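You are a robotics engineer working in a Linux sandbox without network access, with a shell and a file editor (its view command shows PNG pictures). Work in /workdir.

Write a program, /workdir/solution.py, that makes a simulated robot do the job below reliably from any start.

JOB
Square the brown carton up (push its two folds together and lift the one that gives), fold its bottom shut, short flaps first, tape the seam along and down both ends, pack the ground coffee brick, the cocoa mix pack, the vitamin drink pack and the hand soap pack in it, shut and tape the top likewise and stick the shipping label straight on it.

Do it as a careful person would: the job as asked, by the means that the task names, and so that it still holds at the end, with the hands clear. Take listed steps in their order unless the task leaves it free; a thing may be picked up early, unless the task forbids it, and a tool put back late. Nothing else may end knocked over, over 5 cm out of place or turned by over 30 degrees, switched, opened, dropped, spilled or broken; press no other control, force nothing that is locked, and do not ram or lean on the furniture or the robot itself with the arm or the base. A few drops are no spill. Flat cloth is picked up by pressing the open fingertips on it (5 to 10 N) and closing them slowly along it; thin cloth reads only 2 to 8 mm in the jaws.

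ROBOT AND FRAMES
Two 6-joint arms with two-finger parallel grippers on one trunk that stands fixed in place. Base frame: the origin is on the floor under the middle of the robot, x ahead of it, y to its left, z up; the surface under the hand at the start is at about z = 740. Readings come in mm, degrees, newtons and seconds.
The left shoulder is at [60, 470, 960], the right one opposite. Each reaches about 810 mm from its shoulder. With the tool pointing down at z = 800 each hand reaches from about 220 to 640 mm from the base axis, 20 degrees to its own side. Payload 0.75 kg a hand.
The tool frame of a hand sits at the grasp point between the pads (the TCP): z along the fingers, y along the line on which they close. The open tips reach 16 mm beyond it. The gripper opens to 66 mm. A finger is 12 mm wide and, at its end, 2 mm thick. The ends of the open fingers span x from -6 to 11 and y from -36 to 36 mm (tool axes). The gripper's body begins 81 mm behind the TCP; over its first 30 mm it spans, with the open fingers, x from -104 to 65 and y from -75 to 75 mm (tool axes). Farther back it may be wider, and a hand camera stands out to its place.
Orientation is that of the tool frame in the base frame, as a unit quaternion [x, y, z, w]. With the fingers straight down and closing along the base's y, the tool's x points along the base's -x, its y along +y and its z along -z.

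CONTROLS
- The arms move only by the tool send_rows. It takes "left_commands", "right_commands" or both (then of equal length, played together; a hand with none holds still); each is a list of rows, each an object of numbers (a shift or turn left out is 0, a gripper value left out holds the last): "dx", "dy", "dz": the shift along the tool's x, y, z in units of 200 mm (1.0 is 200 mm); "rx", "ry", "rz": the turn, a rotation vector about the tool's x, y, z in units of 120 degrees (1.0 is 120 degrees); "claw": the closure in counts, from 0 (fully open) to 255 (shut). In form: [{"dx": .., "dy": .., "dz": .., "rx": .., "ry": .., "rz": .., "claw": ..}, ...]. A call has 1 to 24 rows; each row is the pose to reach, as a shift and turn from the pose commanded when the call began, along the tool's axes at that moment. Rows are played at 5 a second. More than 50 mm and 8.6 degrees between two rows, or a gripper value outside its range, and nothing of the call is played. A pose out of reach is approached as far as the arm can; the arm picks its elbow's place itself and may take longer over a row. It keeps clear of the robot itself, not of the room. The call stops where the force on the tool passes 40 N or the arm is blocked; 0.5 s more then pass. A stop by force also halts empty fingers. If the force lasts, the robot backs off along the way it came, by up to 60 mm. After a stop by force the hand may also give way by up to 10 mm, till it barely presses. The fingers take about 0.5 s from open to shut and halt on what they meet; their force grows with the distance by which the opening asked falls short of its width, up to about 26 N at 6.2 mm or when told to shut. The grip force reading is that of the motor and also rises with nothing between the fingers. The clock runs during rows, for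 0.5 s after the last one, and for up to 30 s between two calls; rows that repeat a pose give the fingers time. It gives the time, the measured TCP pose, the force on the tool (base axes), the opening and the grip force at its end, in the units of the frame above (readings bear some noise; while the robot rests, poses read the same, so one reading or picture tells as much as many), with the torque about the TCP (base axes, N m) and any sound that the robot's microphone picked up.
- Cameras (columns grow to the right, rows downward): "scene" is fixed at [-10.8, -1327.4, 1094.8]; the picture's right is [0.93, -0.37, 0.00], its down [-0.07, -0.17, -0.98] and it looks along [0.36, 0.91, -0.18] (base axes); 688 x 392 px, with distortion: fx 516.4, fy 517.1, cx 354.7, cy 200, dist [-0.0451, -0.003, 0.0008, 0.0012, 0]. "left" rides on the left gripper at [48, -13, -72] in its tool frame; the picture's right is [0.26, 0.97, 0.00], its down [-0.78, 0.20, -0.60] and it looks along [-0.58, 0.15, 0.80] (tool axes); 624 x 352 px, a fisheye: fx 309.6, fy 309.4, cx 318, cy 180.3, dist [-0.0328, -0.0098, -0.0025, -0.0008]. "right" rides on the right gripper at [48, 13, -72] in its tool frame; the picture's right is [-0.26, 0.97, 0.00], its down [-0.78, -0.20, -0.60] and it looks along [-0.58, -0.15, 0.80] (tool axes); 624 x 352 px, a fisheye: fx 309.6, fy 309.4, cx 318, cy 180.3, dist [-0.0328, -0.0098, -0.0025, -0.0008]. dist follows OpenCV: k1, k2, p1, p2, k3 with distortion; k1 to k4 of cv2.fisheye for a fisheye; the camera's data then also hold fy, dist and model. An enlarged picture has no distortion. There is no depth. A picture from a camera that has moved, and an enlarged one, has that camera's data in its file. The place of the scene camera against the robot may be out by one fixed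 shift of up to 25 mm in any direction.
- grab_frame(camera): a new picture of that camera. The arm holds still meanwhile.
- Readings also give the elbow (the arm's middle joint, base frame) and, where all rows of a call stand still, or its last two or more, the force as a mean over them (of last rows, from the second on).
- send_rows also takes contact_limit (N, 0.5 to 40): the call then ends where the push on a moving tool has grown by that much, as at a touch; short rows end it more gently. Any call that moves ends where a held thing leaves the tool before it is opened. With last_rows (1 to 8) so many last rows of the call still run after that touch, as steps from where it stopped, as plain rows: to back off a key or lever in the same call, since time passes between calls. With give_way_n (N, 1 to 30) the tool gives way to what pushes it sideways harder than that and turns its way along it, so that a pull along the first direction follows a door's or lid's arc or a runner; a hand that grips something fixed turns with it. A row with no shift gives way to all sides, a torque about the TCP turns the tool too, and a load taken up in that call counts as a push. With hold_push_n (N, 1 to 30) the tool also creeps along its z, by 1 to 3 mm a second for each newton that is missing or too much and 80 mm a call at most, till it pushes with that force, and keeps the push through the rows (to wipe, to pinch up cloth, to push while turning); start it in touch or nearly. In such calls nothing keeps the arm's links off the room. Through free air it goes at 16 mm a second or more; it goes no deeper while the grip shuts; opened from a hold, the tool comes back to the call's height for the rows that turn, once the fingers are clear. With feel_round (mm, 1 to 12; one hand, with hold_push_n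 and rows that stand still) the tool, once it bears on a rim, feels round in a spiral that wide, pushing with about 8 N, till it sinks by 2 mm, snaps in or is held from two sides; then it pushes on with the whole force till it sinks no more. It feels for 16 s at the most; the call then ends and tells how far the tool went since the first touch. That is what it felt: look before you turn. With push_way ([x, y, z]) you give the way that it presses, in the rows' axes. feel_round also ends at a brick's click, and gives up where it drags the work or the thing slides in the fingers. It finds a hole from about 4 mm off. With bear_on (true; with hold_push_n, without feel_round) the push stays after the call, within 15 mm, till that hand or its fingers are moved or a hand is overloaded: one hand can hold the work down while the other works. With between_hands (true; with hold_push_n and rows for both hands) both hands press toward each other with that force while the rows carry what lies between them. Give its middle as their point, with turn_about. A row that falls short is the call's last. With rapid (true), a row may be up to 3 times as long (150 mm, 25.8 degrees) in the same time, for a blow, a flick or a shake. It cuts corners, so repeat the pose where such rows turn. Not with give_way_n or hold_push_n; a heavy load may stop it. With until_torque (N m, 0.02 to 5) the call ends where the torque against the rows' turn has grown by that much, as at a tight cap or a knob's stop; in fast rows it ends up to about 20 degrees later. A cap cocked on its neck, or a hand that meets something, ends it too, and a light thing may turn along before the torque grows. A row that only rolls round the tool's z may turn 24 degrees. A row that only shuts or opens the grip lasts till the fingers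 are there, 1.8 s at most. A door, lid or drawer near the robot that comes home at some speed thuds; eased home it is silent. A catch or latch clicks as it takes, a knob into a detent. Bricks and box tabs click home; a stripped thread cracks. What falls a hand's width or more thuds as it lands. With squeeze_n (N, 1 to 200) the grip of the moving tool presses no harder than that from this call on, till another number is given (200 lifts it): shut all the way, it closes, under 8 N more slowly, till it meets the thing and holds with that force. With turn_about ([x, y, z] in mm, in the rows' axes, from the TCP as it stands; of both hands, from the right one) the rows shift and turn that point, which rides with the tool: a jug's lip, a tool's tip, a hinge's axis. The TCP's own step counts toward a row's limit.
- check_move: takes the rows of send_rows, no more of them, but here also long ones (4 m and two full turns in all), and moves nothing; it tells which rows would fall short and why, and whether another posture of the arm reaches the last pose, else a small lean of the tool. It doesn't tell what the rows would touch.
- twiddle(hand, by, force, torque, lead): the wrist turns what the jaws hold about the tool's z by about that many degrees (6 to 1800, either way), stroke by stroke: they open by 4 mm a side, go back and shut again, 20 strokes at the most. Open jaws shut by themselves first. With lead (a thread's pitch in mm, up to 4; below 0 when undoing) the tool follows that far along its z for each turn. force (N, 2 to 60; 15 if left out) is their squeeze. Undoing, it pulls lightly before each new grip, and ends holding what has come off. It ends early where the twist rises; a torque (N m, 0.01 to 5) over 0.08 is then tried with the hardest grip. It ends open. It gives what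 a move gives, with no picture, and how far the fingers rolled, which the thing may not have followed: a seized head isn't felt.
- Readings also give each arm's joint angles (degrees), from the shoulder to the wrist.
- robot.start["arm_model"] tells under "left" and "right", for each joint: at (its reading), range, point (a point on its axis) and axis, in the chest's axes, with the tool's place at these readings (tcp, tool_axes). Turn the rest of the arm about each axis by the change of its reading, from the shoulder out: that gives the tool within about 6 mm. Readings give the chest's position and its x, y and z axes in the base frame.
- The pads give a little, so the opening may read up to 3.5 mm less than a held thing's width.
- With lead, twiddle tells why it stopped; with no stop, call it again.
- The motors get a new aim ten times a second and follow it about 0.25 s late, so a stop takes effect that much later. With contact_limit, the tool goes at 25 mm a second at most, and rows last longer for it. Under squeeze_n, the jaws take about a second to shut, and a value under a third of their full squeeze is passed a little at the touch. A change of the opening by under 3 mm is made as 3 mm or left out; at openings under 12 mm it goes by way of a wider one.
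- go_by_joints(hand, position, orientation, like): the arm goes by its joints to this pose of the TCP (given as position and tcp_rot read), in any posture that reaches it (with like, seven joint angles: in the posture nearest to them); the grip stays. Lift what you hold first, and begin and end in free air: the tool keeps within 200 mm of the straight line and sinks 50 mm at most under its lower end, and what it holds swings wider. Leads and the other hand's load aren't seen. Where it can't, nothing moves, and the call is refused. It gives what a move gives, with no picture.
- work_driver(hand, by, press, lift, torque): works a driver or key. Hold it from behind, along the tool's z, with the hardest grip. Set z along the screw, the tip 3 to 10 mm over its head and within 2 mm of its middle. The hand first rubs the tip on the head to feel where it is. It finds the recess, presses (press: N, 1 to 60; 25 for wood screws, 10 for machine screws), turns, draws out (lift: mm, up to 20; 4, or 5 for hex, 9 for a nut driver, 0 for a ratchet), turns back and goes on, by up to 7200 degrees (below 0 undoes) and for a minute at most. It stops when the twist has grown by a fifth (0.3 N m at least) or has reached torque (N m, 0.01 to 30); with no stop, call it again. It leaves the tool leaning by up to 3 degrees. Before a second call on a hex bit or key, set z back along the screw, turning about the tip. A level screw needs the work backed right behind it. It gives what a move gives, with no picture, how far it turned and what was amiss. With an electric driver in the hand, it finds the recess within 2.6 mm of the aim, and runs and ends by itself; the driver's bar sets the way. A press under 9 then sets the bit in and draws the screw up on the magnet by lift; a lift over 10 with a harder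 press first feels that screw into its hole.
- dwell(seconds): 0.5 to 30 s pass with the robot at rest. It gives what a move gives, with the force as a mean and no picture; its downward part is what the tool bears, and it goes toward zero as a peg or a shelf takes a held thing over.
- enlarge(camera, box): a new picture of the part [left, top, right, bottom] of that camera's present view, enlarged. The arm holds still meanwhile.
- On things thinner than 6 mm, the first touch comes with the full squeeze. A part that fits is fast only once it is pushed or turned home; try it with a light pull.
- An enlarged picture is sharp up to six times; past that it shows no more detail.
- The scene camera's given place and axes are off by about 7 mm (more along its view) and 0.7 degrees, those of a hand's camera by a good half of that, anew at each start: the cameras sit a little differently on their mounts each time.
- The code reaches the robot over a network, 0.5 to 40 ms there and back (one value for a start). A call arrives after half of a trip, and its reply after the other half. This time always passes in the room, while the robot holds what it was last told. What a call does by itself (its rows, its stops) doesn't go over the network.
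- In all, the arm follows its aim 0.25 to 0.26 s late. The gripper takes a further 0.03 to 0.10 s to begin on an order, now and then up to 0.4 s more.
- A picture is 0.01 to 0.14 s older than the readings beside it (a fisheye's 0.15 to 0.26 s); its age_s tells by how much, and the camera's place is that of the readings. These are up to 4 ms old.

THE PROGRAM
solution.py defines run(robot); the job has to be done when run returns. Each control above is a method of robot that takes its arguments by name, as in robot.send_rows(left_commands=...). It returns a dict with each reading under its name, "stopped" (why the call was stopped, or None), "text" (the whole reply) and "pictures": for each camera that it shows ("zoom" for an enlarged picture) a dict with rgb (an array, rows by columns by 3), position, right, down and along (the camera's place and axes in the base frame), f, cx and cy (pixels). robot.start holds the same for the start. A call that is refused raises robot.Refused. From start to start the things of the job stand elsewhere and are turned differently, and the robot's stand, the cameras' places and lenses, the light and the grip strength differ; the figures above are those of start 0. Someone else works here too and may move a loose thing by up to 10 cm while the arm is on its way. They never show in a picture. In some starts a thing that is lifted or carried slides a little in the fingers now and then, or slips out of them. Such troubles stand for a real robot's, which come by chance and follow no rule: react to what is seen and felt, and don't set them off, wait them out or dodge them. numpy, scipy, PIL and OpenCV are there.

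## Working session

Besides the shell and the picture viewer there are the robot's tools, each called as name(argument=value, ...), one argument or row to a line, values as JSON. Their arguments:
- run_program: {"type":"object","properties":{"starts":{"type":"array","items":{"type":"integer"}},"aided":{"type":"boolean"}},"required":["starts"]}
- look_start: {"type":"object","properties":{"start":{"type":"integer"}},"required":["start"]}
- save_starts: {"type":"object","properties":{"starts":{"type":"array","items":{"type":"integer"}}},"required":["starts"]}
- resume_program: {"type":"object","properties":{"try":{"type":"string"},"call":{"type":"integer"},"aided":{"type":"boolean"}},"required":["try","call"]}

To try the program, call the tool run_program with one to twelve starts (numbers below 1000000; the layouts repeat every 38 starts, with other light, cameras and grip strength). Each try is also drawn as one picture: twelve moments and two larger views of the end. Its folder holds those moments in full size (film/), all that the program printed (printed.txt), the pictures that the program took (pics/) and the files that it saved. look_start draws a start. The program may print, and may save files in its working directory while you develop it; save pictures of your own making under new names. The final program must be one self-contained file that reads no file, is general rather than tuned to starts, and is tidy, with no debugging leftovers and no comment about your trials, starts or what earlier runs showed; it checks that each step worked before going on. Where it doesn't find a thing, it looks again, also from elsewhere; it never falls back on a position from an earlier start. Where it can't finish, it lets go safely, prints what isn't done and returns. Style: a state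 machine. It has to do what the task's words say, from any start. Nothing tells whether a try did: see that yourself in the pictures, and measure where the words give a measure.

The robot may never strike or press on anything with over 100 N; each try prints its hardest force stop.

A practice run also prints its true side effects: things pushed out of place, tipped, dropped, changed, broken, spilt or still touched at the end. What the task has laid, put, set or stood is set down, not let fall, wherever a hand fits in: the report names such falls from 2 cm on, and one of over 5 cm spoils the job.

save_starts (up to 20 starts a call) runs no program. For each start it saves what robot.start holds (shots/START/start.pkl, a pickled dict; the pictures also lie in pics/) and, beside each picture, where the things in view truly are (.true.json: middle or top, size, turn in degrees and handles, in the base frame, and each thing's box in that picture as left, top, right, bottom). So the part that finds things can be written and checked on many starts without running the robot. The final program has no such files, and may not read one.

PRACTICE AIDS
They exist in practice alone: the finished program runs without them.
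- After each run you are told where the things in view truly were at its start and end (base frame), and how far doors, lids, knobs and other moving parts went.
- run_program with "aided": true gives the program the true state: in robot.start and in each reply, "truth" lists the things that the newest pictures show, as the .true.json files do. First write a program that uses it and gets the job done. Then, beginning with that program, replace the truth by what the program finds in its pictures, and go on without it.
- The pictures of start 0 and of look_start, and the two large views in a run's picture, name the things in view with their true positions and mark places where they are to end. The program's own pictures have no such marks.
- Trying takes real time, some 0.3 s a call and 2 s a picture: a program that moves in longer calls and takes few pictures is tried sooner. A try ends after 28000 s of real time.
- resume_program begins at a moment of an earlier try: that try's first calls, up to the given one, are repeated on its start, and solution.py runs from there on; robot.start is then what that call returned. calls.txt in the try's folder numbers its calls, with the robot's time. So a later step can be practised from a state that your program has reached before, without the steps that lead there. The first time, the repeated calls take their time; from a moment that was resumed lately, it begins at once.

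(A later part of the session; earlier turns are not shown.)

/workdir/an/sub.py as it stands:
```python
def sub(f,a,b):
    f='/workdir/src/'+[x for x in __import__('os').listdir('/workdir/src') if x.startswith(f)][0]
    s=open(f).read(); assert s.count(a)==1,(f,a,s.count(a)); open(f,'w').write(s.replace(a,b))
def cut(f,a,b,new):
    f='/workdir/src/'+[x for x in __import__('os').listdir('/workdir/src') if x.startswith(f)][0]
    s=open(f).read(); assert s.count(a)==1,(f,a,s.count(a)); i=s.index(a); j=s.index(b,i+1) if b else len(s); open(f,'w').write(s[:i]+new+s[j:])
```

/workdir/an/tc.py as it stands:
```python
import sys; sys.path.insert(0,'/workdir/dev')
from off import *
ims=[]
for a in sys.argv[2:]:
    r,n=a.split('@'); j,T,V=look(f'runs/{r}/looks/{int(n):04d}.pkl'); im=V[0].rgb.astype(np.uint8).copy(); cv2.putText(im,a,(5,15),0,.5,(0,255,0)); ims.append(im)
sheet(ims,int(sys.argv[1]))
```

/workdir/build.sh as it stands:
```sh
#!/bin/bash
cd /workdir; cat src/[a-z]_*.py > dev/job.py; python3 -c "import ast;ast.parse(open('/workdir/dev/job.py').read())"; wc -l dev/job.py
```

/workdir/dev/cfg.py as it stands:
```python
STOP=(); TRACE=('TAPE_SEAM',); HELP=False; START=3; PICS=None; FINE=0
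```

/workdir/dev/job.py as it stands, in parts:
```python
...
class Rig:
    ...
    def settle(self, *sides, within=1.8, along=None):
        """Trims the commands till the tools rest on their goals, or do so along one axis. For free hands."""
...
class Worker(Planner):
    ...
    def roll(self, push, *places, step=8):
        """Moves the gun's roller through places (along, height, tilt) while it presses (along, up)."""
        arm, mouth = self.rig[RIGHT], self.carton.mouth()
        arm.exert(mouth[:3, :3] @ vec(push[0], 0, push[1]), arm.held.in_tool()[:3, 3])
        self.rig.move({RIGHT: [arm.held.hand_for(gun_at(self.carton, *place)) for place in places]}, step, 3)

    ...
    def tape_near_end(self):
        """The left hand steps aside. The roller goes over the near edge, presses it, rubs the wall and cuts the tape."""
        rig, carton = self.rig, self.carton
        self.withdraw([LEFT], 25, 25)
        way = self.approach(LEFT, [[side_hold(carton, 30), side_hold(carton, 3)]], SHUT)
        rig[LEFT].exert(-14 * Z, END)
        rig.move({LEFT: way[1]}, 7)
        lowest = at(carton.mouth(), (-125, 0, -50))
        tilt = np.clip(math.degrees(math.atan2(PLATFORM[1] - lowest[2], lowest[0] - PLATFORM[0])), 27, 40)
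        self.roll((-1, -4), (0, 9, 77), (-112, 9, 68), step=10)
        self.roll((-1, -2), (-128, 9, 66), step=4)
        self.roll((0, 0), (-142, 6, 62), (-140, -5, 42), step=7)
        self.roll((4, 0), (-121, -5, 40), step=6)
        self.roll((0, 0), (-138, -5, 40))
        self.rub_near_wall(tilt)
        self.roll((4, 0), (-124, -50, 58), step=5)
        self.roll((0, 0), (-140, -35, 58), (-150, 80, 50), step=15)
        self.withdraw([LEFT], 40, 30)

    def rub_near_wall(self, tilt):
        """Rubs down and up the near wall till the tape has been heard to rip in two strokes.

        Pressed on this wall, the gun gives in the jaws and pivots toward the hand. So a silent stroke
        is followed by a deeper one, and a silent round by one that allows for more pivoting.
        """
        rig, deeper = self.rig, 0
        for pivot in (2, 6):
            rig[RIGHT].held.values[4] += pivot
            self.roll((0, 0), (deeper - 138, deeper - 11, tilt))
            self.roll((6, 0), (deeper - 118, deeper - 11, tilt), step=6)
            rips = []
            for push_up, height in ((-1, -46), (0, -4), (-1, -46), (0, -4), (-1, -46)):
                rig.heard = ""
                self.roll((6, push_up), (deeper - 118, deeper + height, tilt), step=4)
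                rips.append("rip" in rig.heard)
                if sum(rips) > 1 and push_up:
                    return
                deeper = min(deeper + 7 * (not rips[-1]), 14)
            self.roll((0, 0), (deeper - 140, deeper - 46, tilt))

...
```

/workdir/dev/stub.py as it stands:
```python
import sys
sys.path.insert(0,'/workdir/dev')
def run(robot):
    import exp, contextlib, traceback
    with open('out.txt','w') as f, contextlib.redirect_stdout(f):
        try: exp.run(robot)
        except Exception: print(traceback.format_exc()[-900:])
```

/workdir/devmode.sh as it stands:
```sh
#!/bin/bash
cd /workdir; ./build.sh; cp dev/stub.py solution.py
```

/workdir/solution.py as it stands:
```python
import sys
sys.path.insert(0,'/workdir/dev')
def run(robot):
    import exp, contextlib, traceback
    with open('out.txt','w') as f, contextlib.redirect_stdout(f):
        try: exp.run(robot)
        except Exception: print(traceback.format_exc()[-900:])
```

```bash
cd /workdir; python3 - <<'E'
import sys; sys.path.insert(0,'an')
from sub import *
sub('h','''        self.roll((0, 0), (-142, 6, 62), (-140, -5, 42), step=7)
        self.roll((4, 0), (-121, -5, 40), step=6)
        self.roll((0, 0), (-138, -5, 40))
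''','''        self.roll((0, 0), (-142, 6, 62), (-140, -7, 42), step=7)
        rig.settle(RIGHT, within=2.5)
        self.roll((4, 0), (-121, -7, 40), step=6)
        self.roll((0, 0), (-138, -7, 40))
''')
sub('h','''            self.roll((0, 0), (deeper - 138, deeper - 11, tilt))
            self.roll((6, 0), (deeper - 118, deeper - 11, tilt), step=6)
''','''            self.roll((0, 0), (deeper - 138, deeper - 19, tilt))
            self.roll((6, 0), (deeper - 118, deeper - 19, tilt), (deeper - 118, deeper - 8, tilt), step=6)
''')
E
./devmode.sh; echo "STOP=('PUT_GUN_BACK',); TRACE=('TAPE_SEAM',); HELP=False; START=3; PICS=None; FINE=0" > dev/cfg.py; sed -n '/710 t=1234/,/FETCH_LABEL/p' runs/130_start87/out.txt | cut -c1-150; grep -n "class Feeder" -A18 src/b_things.py; python3 an/tc.py 2 130_start87@721 130_start87@724
```

```text
2885 dev/job.py
710 t=1234 CLEAR_WAY
  716 insp 0.83 uprig [360,-85,-9,92,90,90,90,90] err [-3,-3,-1,0,0,0,0,0] 
  721 see label  BAD 27/60 [525,90,0] by [-1,-5,5] err[-1,-6,0]
  724 see label  23/40 [524,91,0] by [-2,-5,5] err[-2,-5,0]
730 t=1263 CLEAR_WAY
  736 insp 0.77 uprig [360,-94,-11,92,90,90,90,90] err [-2,-3,0,0,0,0,0,0] 
  740 see label  BAD 25/60 [524,90,0] by [-2,-4,5] err[-2,-6,0]
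  743 see label  21/40 [524,91,0] by [-3,-4,5] err[-2,-5,0]
750 t=1289 CLEAR_WAY
  756 insp 0.80 uprig [383,-91,-12,92,90,90,90,90] err [-2,-3,-1,0,0,0,0,0] 
  760 see label  BAD 25/60 [524,90,0] by [-2,-5,5] err[-2,-6,0]
  763 see label  22/40 [524,91,0] by [-3,-4,5] err[-2,-5,0]
763 t=1305 FETCH_LABEL
108:class Feeder(Thing):
109-    """The label feeder. Its frame is under the label's middle, with x from the free end into the feeder."""
110-
111-    name, tint, top, period = "label feeder", "white", TABLE + 75.5, 180
112-
113-    def __init__(self):
114-        super().__init__(0, 0, 0)
115-        self.has_label = True
116-
117-    def label_place(self):
118-        return self.frame() @ pose(75.2 * Z)
119-
120-    def parts(self, values):
121-        M = self.frame(values)
122-        label = part(M, span(Label.LENGTH), span(Label.WIDTH), (75, 75.5), "sheet", self.tint)
123-        return [part(M, (-33, 85), span(120), (0, 74))] + [label] * self.has_label
124-
125-
126-class Gun(Thing):
```

resume_program(
  try="130_start84",
  call=265,
  aided=true,
)

```text
start 84: the program ran to its end; ended at 564 s after 54 calls; force stops 0; side effects: wj gun is still touched; picture: runs/131_start84/film.png
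truly, at the start (base frame, mm): ground coffee brick middle [313.0, 79.0, 760.0], turned -5.0 degrees; brown carton inside top [438.0, -108.0, 818.0], turned -116.0 degrees; cocoa mix pack middle [305.0, 197.0, 758.0], turned 96.0 degrees; vitamin drink pack middle [424.0, 95.0, 755.0], turned -67.0 degrees; hand soap pack middle [556.0, 200.0, 755.0], turned -63.0 degrees; shipping label middle [582.0, 77.0, 815.0], turned -92.0 degrees; brown carton back bottom flap middle [332.0, -222.0, 751.0], turned to 0.0 degrees (shut 90.0, open 0.0); brown carton back wall middle [411.0, -262.0, 751.0], turned to 178.0 degrees (shut 90.0, open 0.0); brown carton right bottom flap middle [319.0, -256.0, 744.0], turned to -0.0 degrees (shut 90.0, open 0.0); brown carton front bottom flap middle [398.0, -88.0, 742.0], turned to 0.0 degrees (shut 90.0, open 0.0); brown carton right wall middle [395.0, -294.0, 744.0], turned to 2.0 degrees (shut 90.0, open 0.0); brown carton left bottom flap middle [418.0, -59.0, 748.0], turned to 0.0 degrees (shut 90.0, open 0.0); brown carton left wall middle [494.0, -96.0, 748.0], turned to 2.0 degrees (shut 90.0, open 0.0); brown carton back top flap middle [491.0, -302.0, 751.0], turned to 0.0 degrees (shut 90.0, open 0.0); brown carton right top flap middle [472.0, -331.0, 744.0], turned to -0.0 degrees (shut 90.0, open 0.0); brown carton front top flap middle [557.0, -167.0, 742.0], turned to 0.0 degrees (shut 90.0, open 0.0)
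truly, at the end (base frame, mm): brown carton middle [386.0, 5.0, 866.0], turned 170.0 degrees; ground coffee brick middle [364.0, 390.0, 760.0], turned 1.0 degrees; brown carton inside top [373.0, -70.0, 911.0], turned 170.0 degrees; vitamin drink pack middle [557.0, 300.0, 755.0], turned 2.0 degrees; hand soap pack middle [556.0, 200.0, 755.0], turned -63.0 degrees; shipping label middle [582.0, 77.0, 815.0], turned -92.0 degrees; red tape gun middle [172.0, -28.0, 1141.0], turned -7.0 degrees; brown carton right bottom flap middle [297.0, -59.0, 913.0], turned to 90.0 degrees (shut 90.0, open 0.0); brown carton right wall middle [259.0, -51.0, 866.0], turned to 87.4 degrees (shut 90.0, open 0.0); brown carton back bottom flap middle [360.0, -107.0, 917.0], turned to 90.1 degrees (shut 90.0, open 0.0); brown carton front bottom flap middle [379.0, -32.0, 917.0], turned to 90.3 degrees (shut 90.0, open 0.0); brown carton back wall middle [353.0, -145.0, 866.0], turned to 92.6 degrees (shut 90.0, open 0.0); brown carton left bottom flap middle [442.0, -81.0, 913.0], turned to 90.0 degrees (shut 90.0, open 0.0); brown carton right top flap middle [259.0, -50.0, 782.0], turned to -0.0 degrees (shut 90.0, open 0.0)
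truly, parts that move: brown carton back bottom flap turns from 90 (shut) to 0 (open) degrees: 0 at the start, -53.5 to 90.7 on the way, 90.1 at the end; brown carton back wall turns from 90 (shut) to 0 (open) degrees: 178 at the start, 45 to 178 on the way, 92.6 at the end; brown carton right bottom flap turns from 90 (shut) to 0 (open) degrees: -0 at the start, -0 to 129.4 on the way, 90 at the end; brown carton front bottom flap turns from 90 (shut) to 0 (open) degrees: 0 at the start, -54.1 to 90.3 on the way, 90.3 at the end; brown carton right wall turns from 90 (shut) to 0 (open) degrees: 2 at the start, 2 to 135 on the way, 87.4 at the end; brown carton left bottom flap turns from 90 (shut) to 0 (open) degrees: 0 at the start, 0 to 138.8 on the way, 90 at the end; brown carton left wall turns from 90 (shut) to 0 (open) degrees: 2 at the start, 2 to 135 on the way, 87.4 at the end; brown carton back top flap turns from 90 (shut) to 0 (open) degrees: 0 at the start, -0.4 to 3.6 on the way, 3.6 at the end
```

```bash
cd /workdir; cat runs/131_start84/out.txt | grep -v ' l\[' | sed 's/roll .* box/box/' | cut -c1-120 | tail -24
```

```text
  299 roller [97,1,13] true [99,0,13] tilt 83 lag [-2,0,3] w21.9 box [5,0,0,66]
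   ! 300 heard: rip
  300 roller [69,-1,12] true [70,-2,13] tilt 82 lag [1,-1,2] w21.9 box [5,0,0,66]
   ! 305 heard: rip, rip, rip
  305 roller [-119,-1,6] true [-121,3,8] tilt 71 lag [-2,-1,-2] w21.9 box [6,-3,0,66]
  306 roller [-132,1,7] true [-132,4,9] tilt 68 lag [0,1,-1] w21.9 box [6,-3,0,66]
  307 roller [-139,3,-3] true [-138,8,1] tilt 42 lag [1,2,4] w21.9 box [6,-3,0,66]
  308 roller [-139,0,-7] true [-139,5,-3] tilt 42 lag [0,0,-1] w21.9 box [6,-3,0,66]
   ! 309 heard: rip
  309 roller [-119,-1,-8] true [-124,4,-8] tilt 42 lag [0,0,-2] w22.2 box [6,-3,0,66]
  310 roller [-137,1,-7] true [-143,4,-7] tilt 43 lag [0,1,0] w22.2 box [6,-3,0,66]
  311 roller [-137,0,-18] true [-142,9,-20] tilt 30 lag [0,0,0] w22.2 box [6,-3,0,66]
   ! 312 heard: rip
  312 roller [-114,-2,-9] true [-125,8,-16] tilt 31 lag [2,-1,-3] w22.6 box [8,-3,1,66]
   ! 313 heard: rip, rip
  313 roller [-113,-2,-45] true [-125,10,-52] tilt 31 lag [4,0,-1] w22.6 box [8,-3,1,66]
   ! 314 heard: rip, rip
  314 roller [-113,-2,-5] true [-124,9,-12] tilt 31 lag [4,0,-3] w22.8 box [8,-3,1,66]
   ! 315 heard: rip, rip
  315 roller [-112,-2,-44] true [-125,8,-52] tilt 31 lag [5,-1,-1] w22.8 box [8,-3,1,66]
   ! 316 heard: snap
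  316 roller [-114,-1,-49] true [-129,9,-50] tilt 61 lag [4,1,-1] w22.8 box [8,-3,1,66]
  317 roller [-149,0,77] true [-151,14,79] tilt 51 lag [-1,1,-4] w21.9 box [8,-3,1,66]
319 t=564 PUT_GUN_BACK
```

View /workdir/pics/s.png

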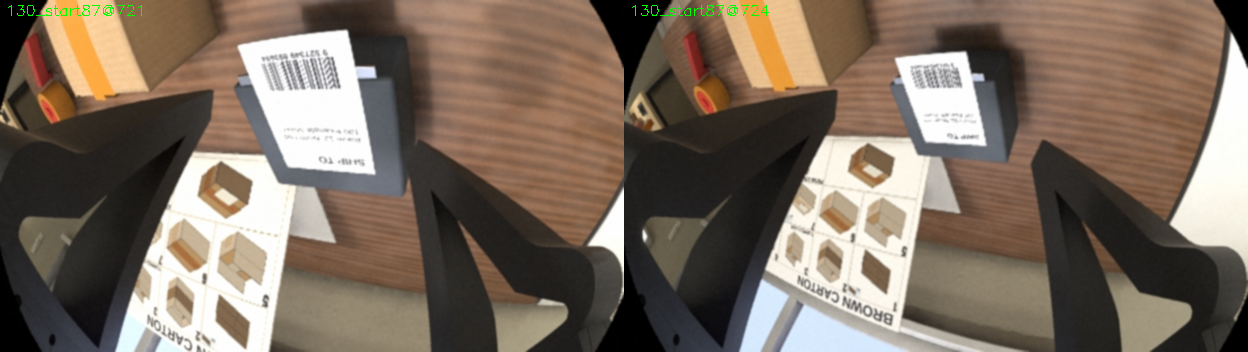

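```bash
cd /workdir; cat dev/cfg.py; cat final.sh devmode.sh; wc -l src/*.py
```

```text
STOP=('PUT_GUN_BACK',); TRACE=('TAPE_SEAM',); HELP=False; START=3; PICS=None; FINE=0
#!/bin/bash
# builds the self-contained solution.py
cd /workdir; ./build.sh; grep -v '#DEV' dev/job.py > solution.py; python3 -c "import ast;ast.parse(open('/workdir/solution.py').read())"; wc -l solution.py
#!/bin/bash
cd /workdir; ./build.sh; cp dev/stub.py solution.py
   284 src/a_geometry.py
   271 src/b_things.py
   334 src/c_rig.py
   442 src/d_sight.py
   214 src/e_ways.py
   217 src/f_job.py
   244 src/g_plan.py
   522 src/h_skills.py
   357 src/i_job.py
  2885 total
```

```bash
cd /workdir; echo "STOP=(); TRACE=('TAPE_SEAM',); HELP=False; START=3; PICS=None; FINE=0" > dev/cfg.py; ./devmode.sh; cat src/a_geometry.py src/b_things.py
```

```text
2885 dev/job.py
"""Squares a flat carton, tapes its bottom, packs it, tapes its top and labels it.

The job is a state machine (class Job, at the end). Before it come the geometry, the model of the
things, the arms' motion and the measurements that are made in the hand cameras' pictures.
Lengths are in mm, angles in degrees and forces in N; a pose is a 4 x 4 matrix in the base frame.
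"""
import contextlib
import copy
import itertools
import math
from collections import Counter, namedtuple
from enum import Enum, auto

import cv2
import numpy as np
from scipy.spatial.transform import Rotation

X, Y, Z = np.eye(3)
LEFT, RIGHT = "left", "right"
SIDES = (LEFT, RIGHT)
SIGN = {LEFT: 1, RIGHT: -1}
TABLE = 740.0


class Trouble(Exception):
    """A step did not go as planned."""


# ---------------------------------------------------------------------------------------------
# Geometry
# ---------------------------------------------------------------------------------------------

def vec(*values):
    return np.array(values, float)


def norm(v):
    return float(np.linalg.norm(v))


def unit(v):
    return np.asarray(v, float) / norm(v)


def sincos(angle):
    return math.sin(math.radians(angle)), math.cos(math.radians(angle))


def wrap(angle, period=360):
    return (angle + period / 2) % period - period / 2


def rot(axis, angle):
    x, y, z = unit(axis)
    s, c = sincos(angle)
    k = 1 - c
    return np.array([[c + x * x * k, x * y * k - z * s, x * z * k + y * s],
                     [x * y * k + z * s, c + y * y * k, y * z * k - x * s],
                     [x * z * k - y * s, y * z * k + x * s, c + z * z * k]])


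def turn_vector(R):
    return np.degrees(Rotation.from_matrix(R).as_rotvec())


def turn_matrix(v):
    return rot(v, norm(v)) if norm(v) > 1e-9 else np.eye(3)


def pose(place=(0, 0, 0), R=None):
    M = np.eye(4)
    M[:3, 3] = place
    if R is not None:
        M[:3, :3] = R
    return M


def flat_pose(x, y, yaw, z=TABLE):
    return pose((x, y, z), rot(Z, yaw))


def yaw_of(M):
    return math.degrees(math.atan2(M[1, 0], M[0, 0]))


def inv(M):
    return pose(-M[:3, :3].T @ M[:3, 3], M[:3, :3].T)


def at(M, points):
    return np.asarray(points, float) @ M[:3, :3].T + M[:3, 3]


def shift(M, by):
    return pose(M[:3, 3] + by, M[:3, :3])


def backed(M, distance):
    """The tool pose M drawn back along the fingers."""
    return shift(M, -distance * M[:3, 2])


def about(M, point, axis, angle):
    R = rot(axis, angle)
    return pose(point + R @ (M[:3, 3] - point), R @ M[:3, :3])


def aim(z, x):
    """The orientation with this z axis whose x axis is nearest to x."""
    z = unit(z)
    x = unit(x - z * (x @ z))
    return np.column_stack([x, np.cross(z, x), z])


def leant(toward, angle, x):
    """Fingers down, with the hand's body leant toward a level direction."""
    s, c = sincos(angle)
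    return aim(-s * unit(toward) - c * Z, x)


def placed(point, R, tool_point):
    """The tool pose with orientation R that puts a point of the tool at the given place."""
    return pose(point - R @ tool_point, R)


def gap_between(A, B):
    cosine = (np.trace(A[:3, :3].T @ B[:3, :3]) - 1) / 2
    return norm(A[:3, 3] - B[:3, 3]), math.degrees(math.acos(min(1.0, max(-1.0, cosine))))


def between(A, B, shares):
    turn = turn_vector(A[:3, :3].T @ B[:3, :3])
    return [pose(A[:3, 3] + (B[:3, 3] - A[:3, 3]) * t, A[:3, :3] @ turn_matrix(turn * t)) for t in shares]


def dense(way, step=25, turn=10):
    """Poses in small steps along a way of straight lines."""
    poses = way[:1]
    for A, B in zip(way, way[1:]):
        count = max(1, math.ceil(max(np.divide(gap_between(A, B), (step, turn)))))
        poses += between(A, B, np.arange(1, count + 1) / count)
    return poses


def box(M, x, y, z):
    """A box that spans the given ranges in frame M, as (pose of its middle, half sizes)."""
    ranges = np.array([x, y, z], float)
    return M @ pose(ranges.mean(1)), np.abs(ranges[:, 1] - ranges[:, 0]) / 2


def grown(boxes, by):
    return [(M, half + by) for M, half in boxes]


def rod(a, b, radius):
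    """A square bar from a to b."""
    R = aim(b - a, X if abs(unit(b - a)[0]) < 0.8 else Y)
    return box(pose(a, R), (-radius, radius), (-radius, radius), (0, norm(b - a)))


def skin(boxes, step=20):
    """Points all over the surface of the boxes."""
    points = []
    for M, half in boxes:
        axes = [np.linspace(-1, 1, max(2, int(math.ceil(2 * h / step)) + 1)) for h in half]
        grid = np.stack(np.meshgrid(*axes), -1).reshape(-1, 3)
        points.append(at(M, grid[np.abs(grid).max(1) > 0.999] * half))
    return np.concatenate(points)


def distances(points, M, half):
    """From each point to a box, below zero inside of it."""
    d = np.abs((points - M[:3, 3]) @ M[:3, :3]) - half
    return np.sqrt((np.maximum(d, 0) ** 2).sum(-1)) + np.minimum(d.max(-1), 0)


def clearance(points, boxes, enough=100.0):
    """The least distance from the points to the boxes, up to enough."""
    middle = points.mean(0)
    radius = np.linalg.norm(points - middle, axis=1).max()
    for M, half in boxes:
        if distances(middle, M, half) - radius < enough:
            enough = min(enough, distances(points, M, half).min())
    return enough


def hidden(eye, points, boxes, slack=1.0):
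    """Which points have a box between them and the eye."""
    way = points - eye
    end = 1 - slack / np.linalg.norm(way, axis=1)
    blocked = np.zeros(len(points), bool)
    for M, half in boxes:
        start = (eye - M[:3, 3]) @ M[:3, :3]
        along = way @ M[:3, :3]
        along = np.where(np.abs(along) < 1e-9, 1e-9, along)
        a, b = (-half - start) / along, (half - start) / along
        enter, leave = np.minimum(a, b).max(1), np.maximum(a, b).min(1)
        blocked |= (enter < leave) & (leave > 0) & (enter < end)
    return blocked


# ---------------------------------------------------------------------------------------------
# Kinematics
# ---------------------------------------------------------------------------------------------

SHOULDER = {LEFT: vec(60, 470, 960), RIGHT: vec(60, -470, 960)}
UPPER_ARM, FOREARM, WRIST_TO_TCP = vec(60, 0, 300), 300.0, 200.0
JOINT_RANGE = np.array([[-175, 175], [-104, 70], [2, 178], [-175, 175], [-105, 126], [-175, 175]], float)
TOOL_AXES = np.array([[0, 0, 1], [0, 1, 0], [-1, 0, 0]], float)
TIP = vec(2.5, 0, 16)
OPEN, SHUT, FULL_SQUEEZE = 66.0, 0.0, 200


def links(side, q):
    """The tool's pose, and a point on each joint's axis with that axis."""
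    s = -SIGN[side]
    R0 = rot(Z, s * q[0])
    elbow = SHOULDER[side] + R0 @ rot(Y, q[1]) @ UPPER_ARM
    R2 = R0 @ rot(Y, q[1] + q[2] - 90)
    wrist = elbow + FOREARM * R2[:, 0]
    R3 = R2 @ rot(X, s * q[3])
    R5 = R3 @ rot(Y, q[4]) @ rot(X, s * q[5])
    points = np.array([SHOULDER[side], SHOULDER[side], elbow, wrist, wrist, wrist])
    axes = np.array([s * Z, R0[:, 1], R0[:, 1], s * R2[:, 0], R3[:, 1], s * R5[:, 0]])
    return pose(wrist + WRIST_TO_TCP * R5[:, 0], R5 @ TOOL_AXES), points, axes


def forward(side, q):
    return links(side, q)[0]


def jacobian(side, q):
    """The tool's shift (mm) and turn (rad) for one rad at each joint."""
    tool, points, axes = links(side, q)
    return np.vstack([np.cross(axes, tool[:3, 3] - points).T, axes.T])


def inverse(side, M):
    """The two sets of joint angles for a tool pose; none if it is out of reach."""
    s = -SIGN[side]
    w = M[:3, 3] - WRIST_TO_TCP * M[:3, 2] - SHOULDER[side]
    upper, d = norm(UPPER_ARM), norm(w)
    if not 30 < d < upper + FOREARM - 0.1:
        return []
    bend = math.degrees(math.atan2(UPPER_ARM[0], UPPER_ARM[2]))
    q0 = math.degrees(math.atan2(w[1], w[0]))
    q1 = 90 - bend - math.degrees(math.asin(w[2] / d) + math.acos((upper**2 + d**2 - FOREARM**2) / (2 * upper * d)))
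    q2 = 180 + bend - math.degrees(math.acos((upper**2 + FOREARM**2 - d**2) / (2 * upper * FOREARM)))
    R = (rot(Z, q0) @ rot(Y, q1 + q2 - 90)).T @ M[:3, :3] @ TOOL_AXES.T
    q3 = math.degrees(math.atan2(R[1, 0], -R[2, 0]))
    q4 = math.degrees(math.acos(min(1.0, max(-1.0, R[0, 0]))))
    q5 = math.degrees(math.atan2(R[0, 1], R[0, 2]))
    return [vec(s * q0, q1, q2, s * q3, q4, s * q5), vec(s * q0, q1, q2, s * wrap(q3 + 180), -q4, s * wrap(q5 + 180))]


def joint_margin(q):
    """By about how many degrees the joints stay within their ranges, and the wrist in front of the shoulder."""
    ahead = (rot(Y, q[1]) @ UPPER_ARM)[0] + FOREARM * sincos(q[1] + q[2])[0]
    return min(np.minimum(q - JOINT_RANGE[:, 0], JOINT_RANGE[:, 1] - q).min(), (ahead - 60) / 4)


def reach(side, M):
    """How far the wrist is from the shoulder."""
    return norm(M[:3, 3] - WRIST_TO_TCP * M[:3, 2] - SHOULDER[side])


def nominal_mount(side):
    s = SIGN[side]
    return pose((48, -13 * s, -72), aim(vec(-0.58, 0.15 * s, 0.8), vec(0.26 * s, 0.97, 0)))


def finger_boxes(M, opening, spare=0.0):
    sections = (((16, 0), (-6, 11), 7), ((0, -20), (-12, 15), 15), ((-20, -40), (-17, 20), 28),
                ((-40, -81), (-22, 24), 35))
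    return [box(M, (x[0] - spare, x[1] + spare), (s * (opening / 2 - spare), s * (opening / 2 + thick + spare)),
                (z[0] + spare, z[1])) for s in (-1, 1) for z, x, thick in sections]


def hand_boxes(M, opening):
    return finger_boxes(M, opening) + [
        box(M, (-30, 30), (-75, 75), (-81, -108)),      # rail
        box(M, (-104, -30), (-23, 23), (-81, -138)),    # housing
        box(M, (30, 65), (-26, 26), (-62, -111)),       # camera
        box(M, (-38, 38), (-38, 38), (-108, -225))]     # wrist


# ---------------------------------------------------------------------------------------------
# The things
# ---------------------------------------------------------------------------------------------

# A part is a box. Its kind tells which outline a picture shows of it: "solid" (its silhouette),
# "sheet" (its broad face), "disc" (the circle on its top) or None; its tint names its colour.
Part = namedtuple("Part", "place half kind tint")


def part(M, x, y, z, kind=None, tint=None):
    return Part(*box(M, x, y, z), kind, tint)


def span(size):
    return -size / 2, size / 2


class Thing:
    """Something whose place is measured. Its first three values are x, y and yaw."""

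    name = tint = top = None
    period, overturned = 360, False
    weight, centre = 0.0, vec(0, 0, 0)
    grasp = (-1, 8)     # between what the jaws read while they hold it
    pivot = 0           # by how much its weight may turn it in the jaws
    hover = 55          # how high it is lifted off the table

    def __init__(self, *values):
        self.values = vec(*values)
        self.sure = False   # whether it lies where its values say

    def frame(self, values=None):
        return flat_pose(*(self.values if values is None else values)[:3])

    def parts(self, values):
        raise NotImplementedError

    def boxes(self, values=None):
        return [(p.place, p.half) for p in self.parts(self.values if values is None else values)]

    def landmarks(self):
        return skin([(p.place, p.half) for p in self.parts(self.values) if p.kind], 500)

    def middle(self):
        corners = skin(self.boxes(), 500)
        return (corners.min(0) + corners.max(0)) / 2

    def doubt(self):
        """How far each value may be from where it is expected."""
        return vec(40, 40, 20)

    def reversed(self):
        return self.changed(np.r_[self.values[:2], wrap(self.values[2] + 180)])

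    def changed(self, values):
        twin = copy.copy(self)
        twin.values = np.array(values, float)
        return twin


class Pack(Thing):
    period, hand, squeeze = 180, LEFT, 12

    def __init__(self, name, tint, size, quarter):
        super().__init__(0, 0, 0)
        self.name, self.tint, self.size, self.quarter = name, tint, size, quarter
        self.grasp, self.opening = (size[1] - 6, size[1] + 3), min(OPEN, size[1] + 14)
        self.floor, self.moves = TABLE, 0

    def packed(self):
        return self.floor > TABLE

    @property
    def top(self):
        return self.floor + self.size[2]

    def frame(self, values=None):
        return flat_pose(*(self.values if values is None else values), self.floor)

    def parts(self, values):
        return [part(self.frame(values), span(self.size[0]), span(self.size[1]), (0, self.size[2]), "solid", self.tint)]


class Label(Thing):
    """The shipping label. Its frame is in its middle, with x away from the end by which it is taken."""

    name, tint = "shipping label", "white"
    LENGTH, WIDTH = 114, 76

    def __init__(self, M, droop=(0, 0)):
        super().__init__(*M[:2, 3], yaw_of(M))
        self.top, self.droop = M[2, 3], droop

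    def frame(self, values=None):
        return flat_pose(*(self.values if values is None else values), self.top)

    def parts(self, values):
        """Its three thirds; from the jaws, the second and the last hang down."""
        M, third, parts = self.frame(values) @ pose(-self.LENGTH / 2 * X), self.LENGTH / 3, []
        for bend in (*self.droop, 0):
            parts.append(part(M, (0, third), span(self.WIDTH), span(0.5), "sheet", self.tint))
            M = M @ pose(third * X, rot(Y, bend))
        return parts


class Feeder(Thing):
    """The label feeder. Its frame is under the label's middle, with x from the free end into the feeder."""

    name, tint, top, period = "label feeder", "white", TABLE + 75.5, 180

    def __init__(self):
        super().__init__(0, 0, 0)
        self.has_label = True

    def label_place(self):
        return self.frame() @ pose(75.2 * Z)

    def parts(self, values):
        M = self.frame(values)
        label = part(M, span(Label.LENGTH), span(Label.WIDTH), (75, 75.5), "sheet", self.tint)
        return [part(M, (-33, 85), span(120), (0, 74))] + [label] * self.has_label


class Gun(Thing):
    """The tape gun. Its frame is in the roller's middle, with x from the handle toward the roller.

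    It lies on its side plate. Overturned, it has the plate on top, which hides most of the roll's red hub.
    """

    name, tint, top = "tape gun", "red", TABLE + 52
    hand, squeeze, grasp, opening = RIGHT, FULL_SQUEEZE, (16, 27), 48
    weight, centre, pivot, hover = 4.1, vec(-125, 48, 0), -22, 190

    def __init__(self):
        super().__init__(0, 0, 0)
        self.marks = None   # how its handle showed when the jaws had shut on it

    def frame(self, values=None):
        M = flat_pose(*(self.values if values is None else values), TABLE + 29)
        return M @ pose(7 * Z, rot(Y, -3.7) @ rot(X, 180)) if self.overturned else M

    def parts(self, values):
        M = self.frame(values)
        roll = M @ pose((-104, 60, 0))
        return [part(roll, span(76), span(76), (-24, -22) if self.overturned else (22, 24), "disc", self.tint),
                part(M, (-293, -165), (22.5, 44.5), span(16), "solid", self.tint),
                part(roll, span(100), span(100), span(44)),
                part(M, (-50, 11), (-11, 30), span(56)),
                part(M, (-187, -60), (17, 78), (-30, -22))]


class Carton(Thing):
    """The carton. Its values: x, y, yaw, the angle between its walls, and the inward angles of the four upper flaps.

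    Lying, its frame is under the front wall's middle, with x toward the fold that gives and y toward the top
    flaps. Standing, it is under the carton's middle, with x along the seam, away from the robot.
    """

    name, tint, top, period, grasp = "carton", "card", TABLE + 10, 180, (0.8, 8)
    LENGTH, WIDTH, HEIGHT, FLAP, BOARD, FLOOR = 220, 150, 101, 76, 3.6, 7.6
    WALL, FAR, NEAR, LEFT_FLAP, RIGHT_FLAP = 3, 4, 5, 6, 7
    LONG_FLAP = {LEFT: LEFT_FLAP, RIGHT: RIGHT_FLAP}

    def __init__(self):
        super().__init__(0, 0, 0, 2, 0, 0, 0, 0)
        self.stance = "flat"    # then "tube" (lying), "upturned" (standing on its top flaps) and "upright"

    def lies(self):
        return self.stance in ("flat", "tube")

    def shut(self):
        return min(self.values[self.LEFT_FLAP:]) >= 90

    def rim(self):
        """The height of the upper long flaps' hinges over the table."""
        return self.HEIGHT + (2.5 if self.stance == "upright" else self.FLAP)

    def mouth(self, values=None):
        """The frame in the middle between the upper long flaps' hinges, or, lying, between the bottom flaps'."""
        values = self.values if values is None else values
        if not self.lies():
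            return self.frame(values) @ pose(self.rim() * Z)
        s, c = sincos(values[self.WALL])
        middle = (c * self.WIDTH / 2, -self.HEIGHT / 2, self.BOARD + s * self.WIDTH / 2)
        return self.frame(values) @ pose(middle, rot(X, 90))

    def doubt(self):
        if self.lies():
            return vec(40, 40, 20, 0 if self.stance == "flat" else 20, 0, 0, 0, 0)
        return np.r_[40, 40, 20, 6, [0] * 4 if self.shut() else [20] * 4]

    def hinges(self, values=None):
        """For each upper flap, its hinge's frame (x along it, y inward, z up) and its wall's length."""
        values = self.values if values is None else values
        s, c = sincos(values[self.WALL])
        along, across, mouth = X * self.LENGTH / 2, vec(c, s, 0) * self.WIDTH / 2, self.mouth(values)
        sides = {self.FAR: (along - 4 * Z, across), self.NEAR: (-along - 4 * Z, -across),
                 self.LEFT_FLAP: (across, -along), self.RIGHT_FLAP: (-across, along)}
        return {flap: (mouth @ pose(middle, aim(Z, half)) @ pose(-self.BOARD / 2 * Y), 2 * norm(half))
                for flap, (middle, half) in sides.items()}

    def flap(self, flap, angle=None):
        """An upper flap's frame, at its present or at another angle: x along its hinge, z toward its edge."""
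        return self.hinges()[flap][0] @ pose(R=rot(X, -(self.values[flap] if angle is None else angle)))

    def label_place(self):
        """The label's frame where it is to stick: in the middle of the left top flap."""
        return self.mouth() @ pose((0, 39, 2.3))

    def moved(self, spot, stance=None, wall=None, flaps=None):
        """The carton as it would be at another spot (x, y, yaw) or in another shape."""
        twin = self.changed(np.r_[spot, self.values[self.WALL] if wall is None else wall,
                                  self.values[self.FAR:] if flaps is None else flaps])
        twin.stance = stance or self.stance
        return twin

    def centred(self, middle, yaw):
        """The flat carton with the middle of its outline at this place."""
        return self.moved((*(middle[:2] - rot(Z, yaw)[:2, 0] * self.WIDTH / 2), yaw))

    def reversed(self):
        """The flat carton that has the same outline, but lies the other way round."""
        return self.centred(self.middle(), wrap(self.values[2] + 180))

    def parts(self, values):
        parts, board = [], span(self.BOARD)
        for flap, (hinge, length) in self.hinges(values).items():
            height = self.HEIGHT - (0 if length > self.WIDTH + 1 else 8)
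            upper = hinge @ pose(R=rot(X, -values[flap]))
            lower = hinge @ pose(-height * Z, rot(X, 90 if self.stance == "upright" else 0))
            parts += [part(hinge, span(length), board, (-height, 0), "sheet", self.tint),
                      part(upper, span(length - 6), board, (0, self.FLAP), "sheet", self.tint),
                      part(lower, span(length - 6), board, (-self.FLAP, 0), "sheet", self.tint)]
        return parts


class Held(Thing):
    """A thing in a hand. Its values are the shift and turn, in the tool's frame, by which it has slid."""

    def __init__(self, thing, arm, taken):
        super().__init__(*np.zeros(6))
        self.thing, self.arm, self.taken, self.name, self.tint = thing, arm, taken, thing.name, thing.tint

    def in_tool(self, values=None):
        values = self.values if values is None else values
        return pose(values[:3], turn_matrix(values[3:])) @ self.taken

    def frame(self, values=None):
        return self.arm.tool() @ self.in_tool(values)

    def hand_for(self, M):
        """The tool pose that brings the thing's frame to M."""
        return M @ inv(self.in_tool())

    def parts(self, values):
        M = self.frame(values) @ inv(self.thing.frame())
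        return [p._replace(place=M @ p.place) for p in self.thing.parts(self.thing.values)]

    def swept_boxes(self):
        """Its boxes as it is held, and as it may come to hang."""
        return self.boxes() + self.boxes(np.r_[self.values[:4], self.thing.pivot, self.values[5]])

    def doubt(self):
        return vec(8, 2, 8, 3, 10, 3)

    def release(self):
        """The thing stays where it is now."""
        self.thing.values[:3] = *self.frame()[:2, 3], yaw_of(self.frame())
        self.arm.held = None
```

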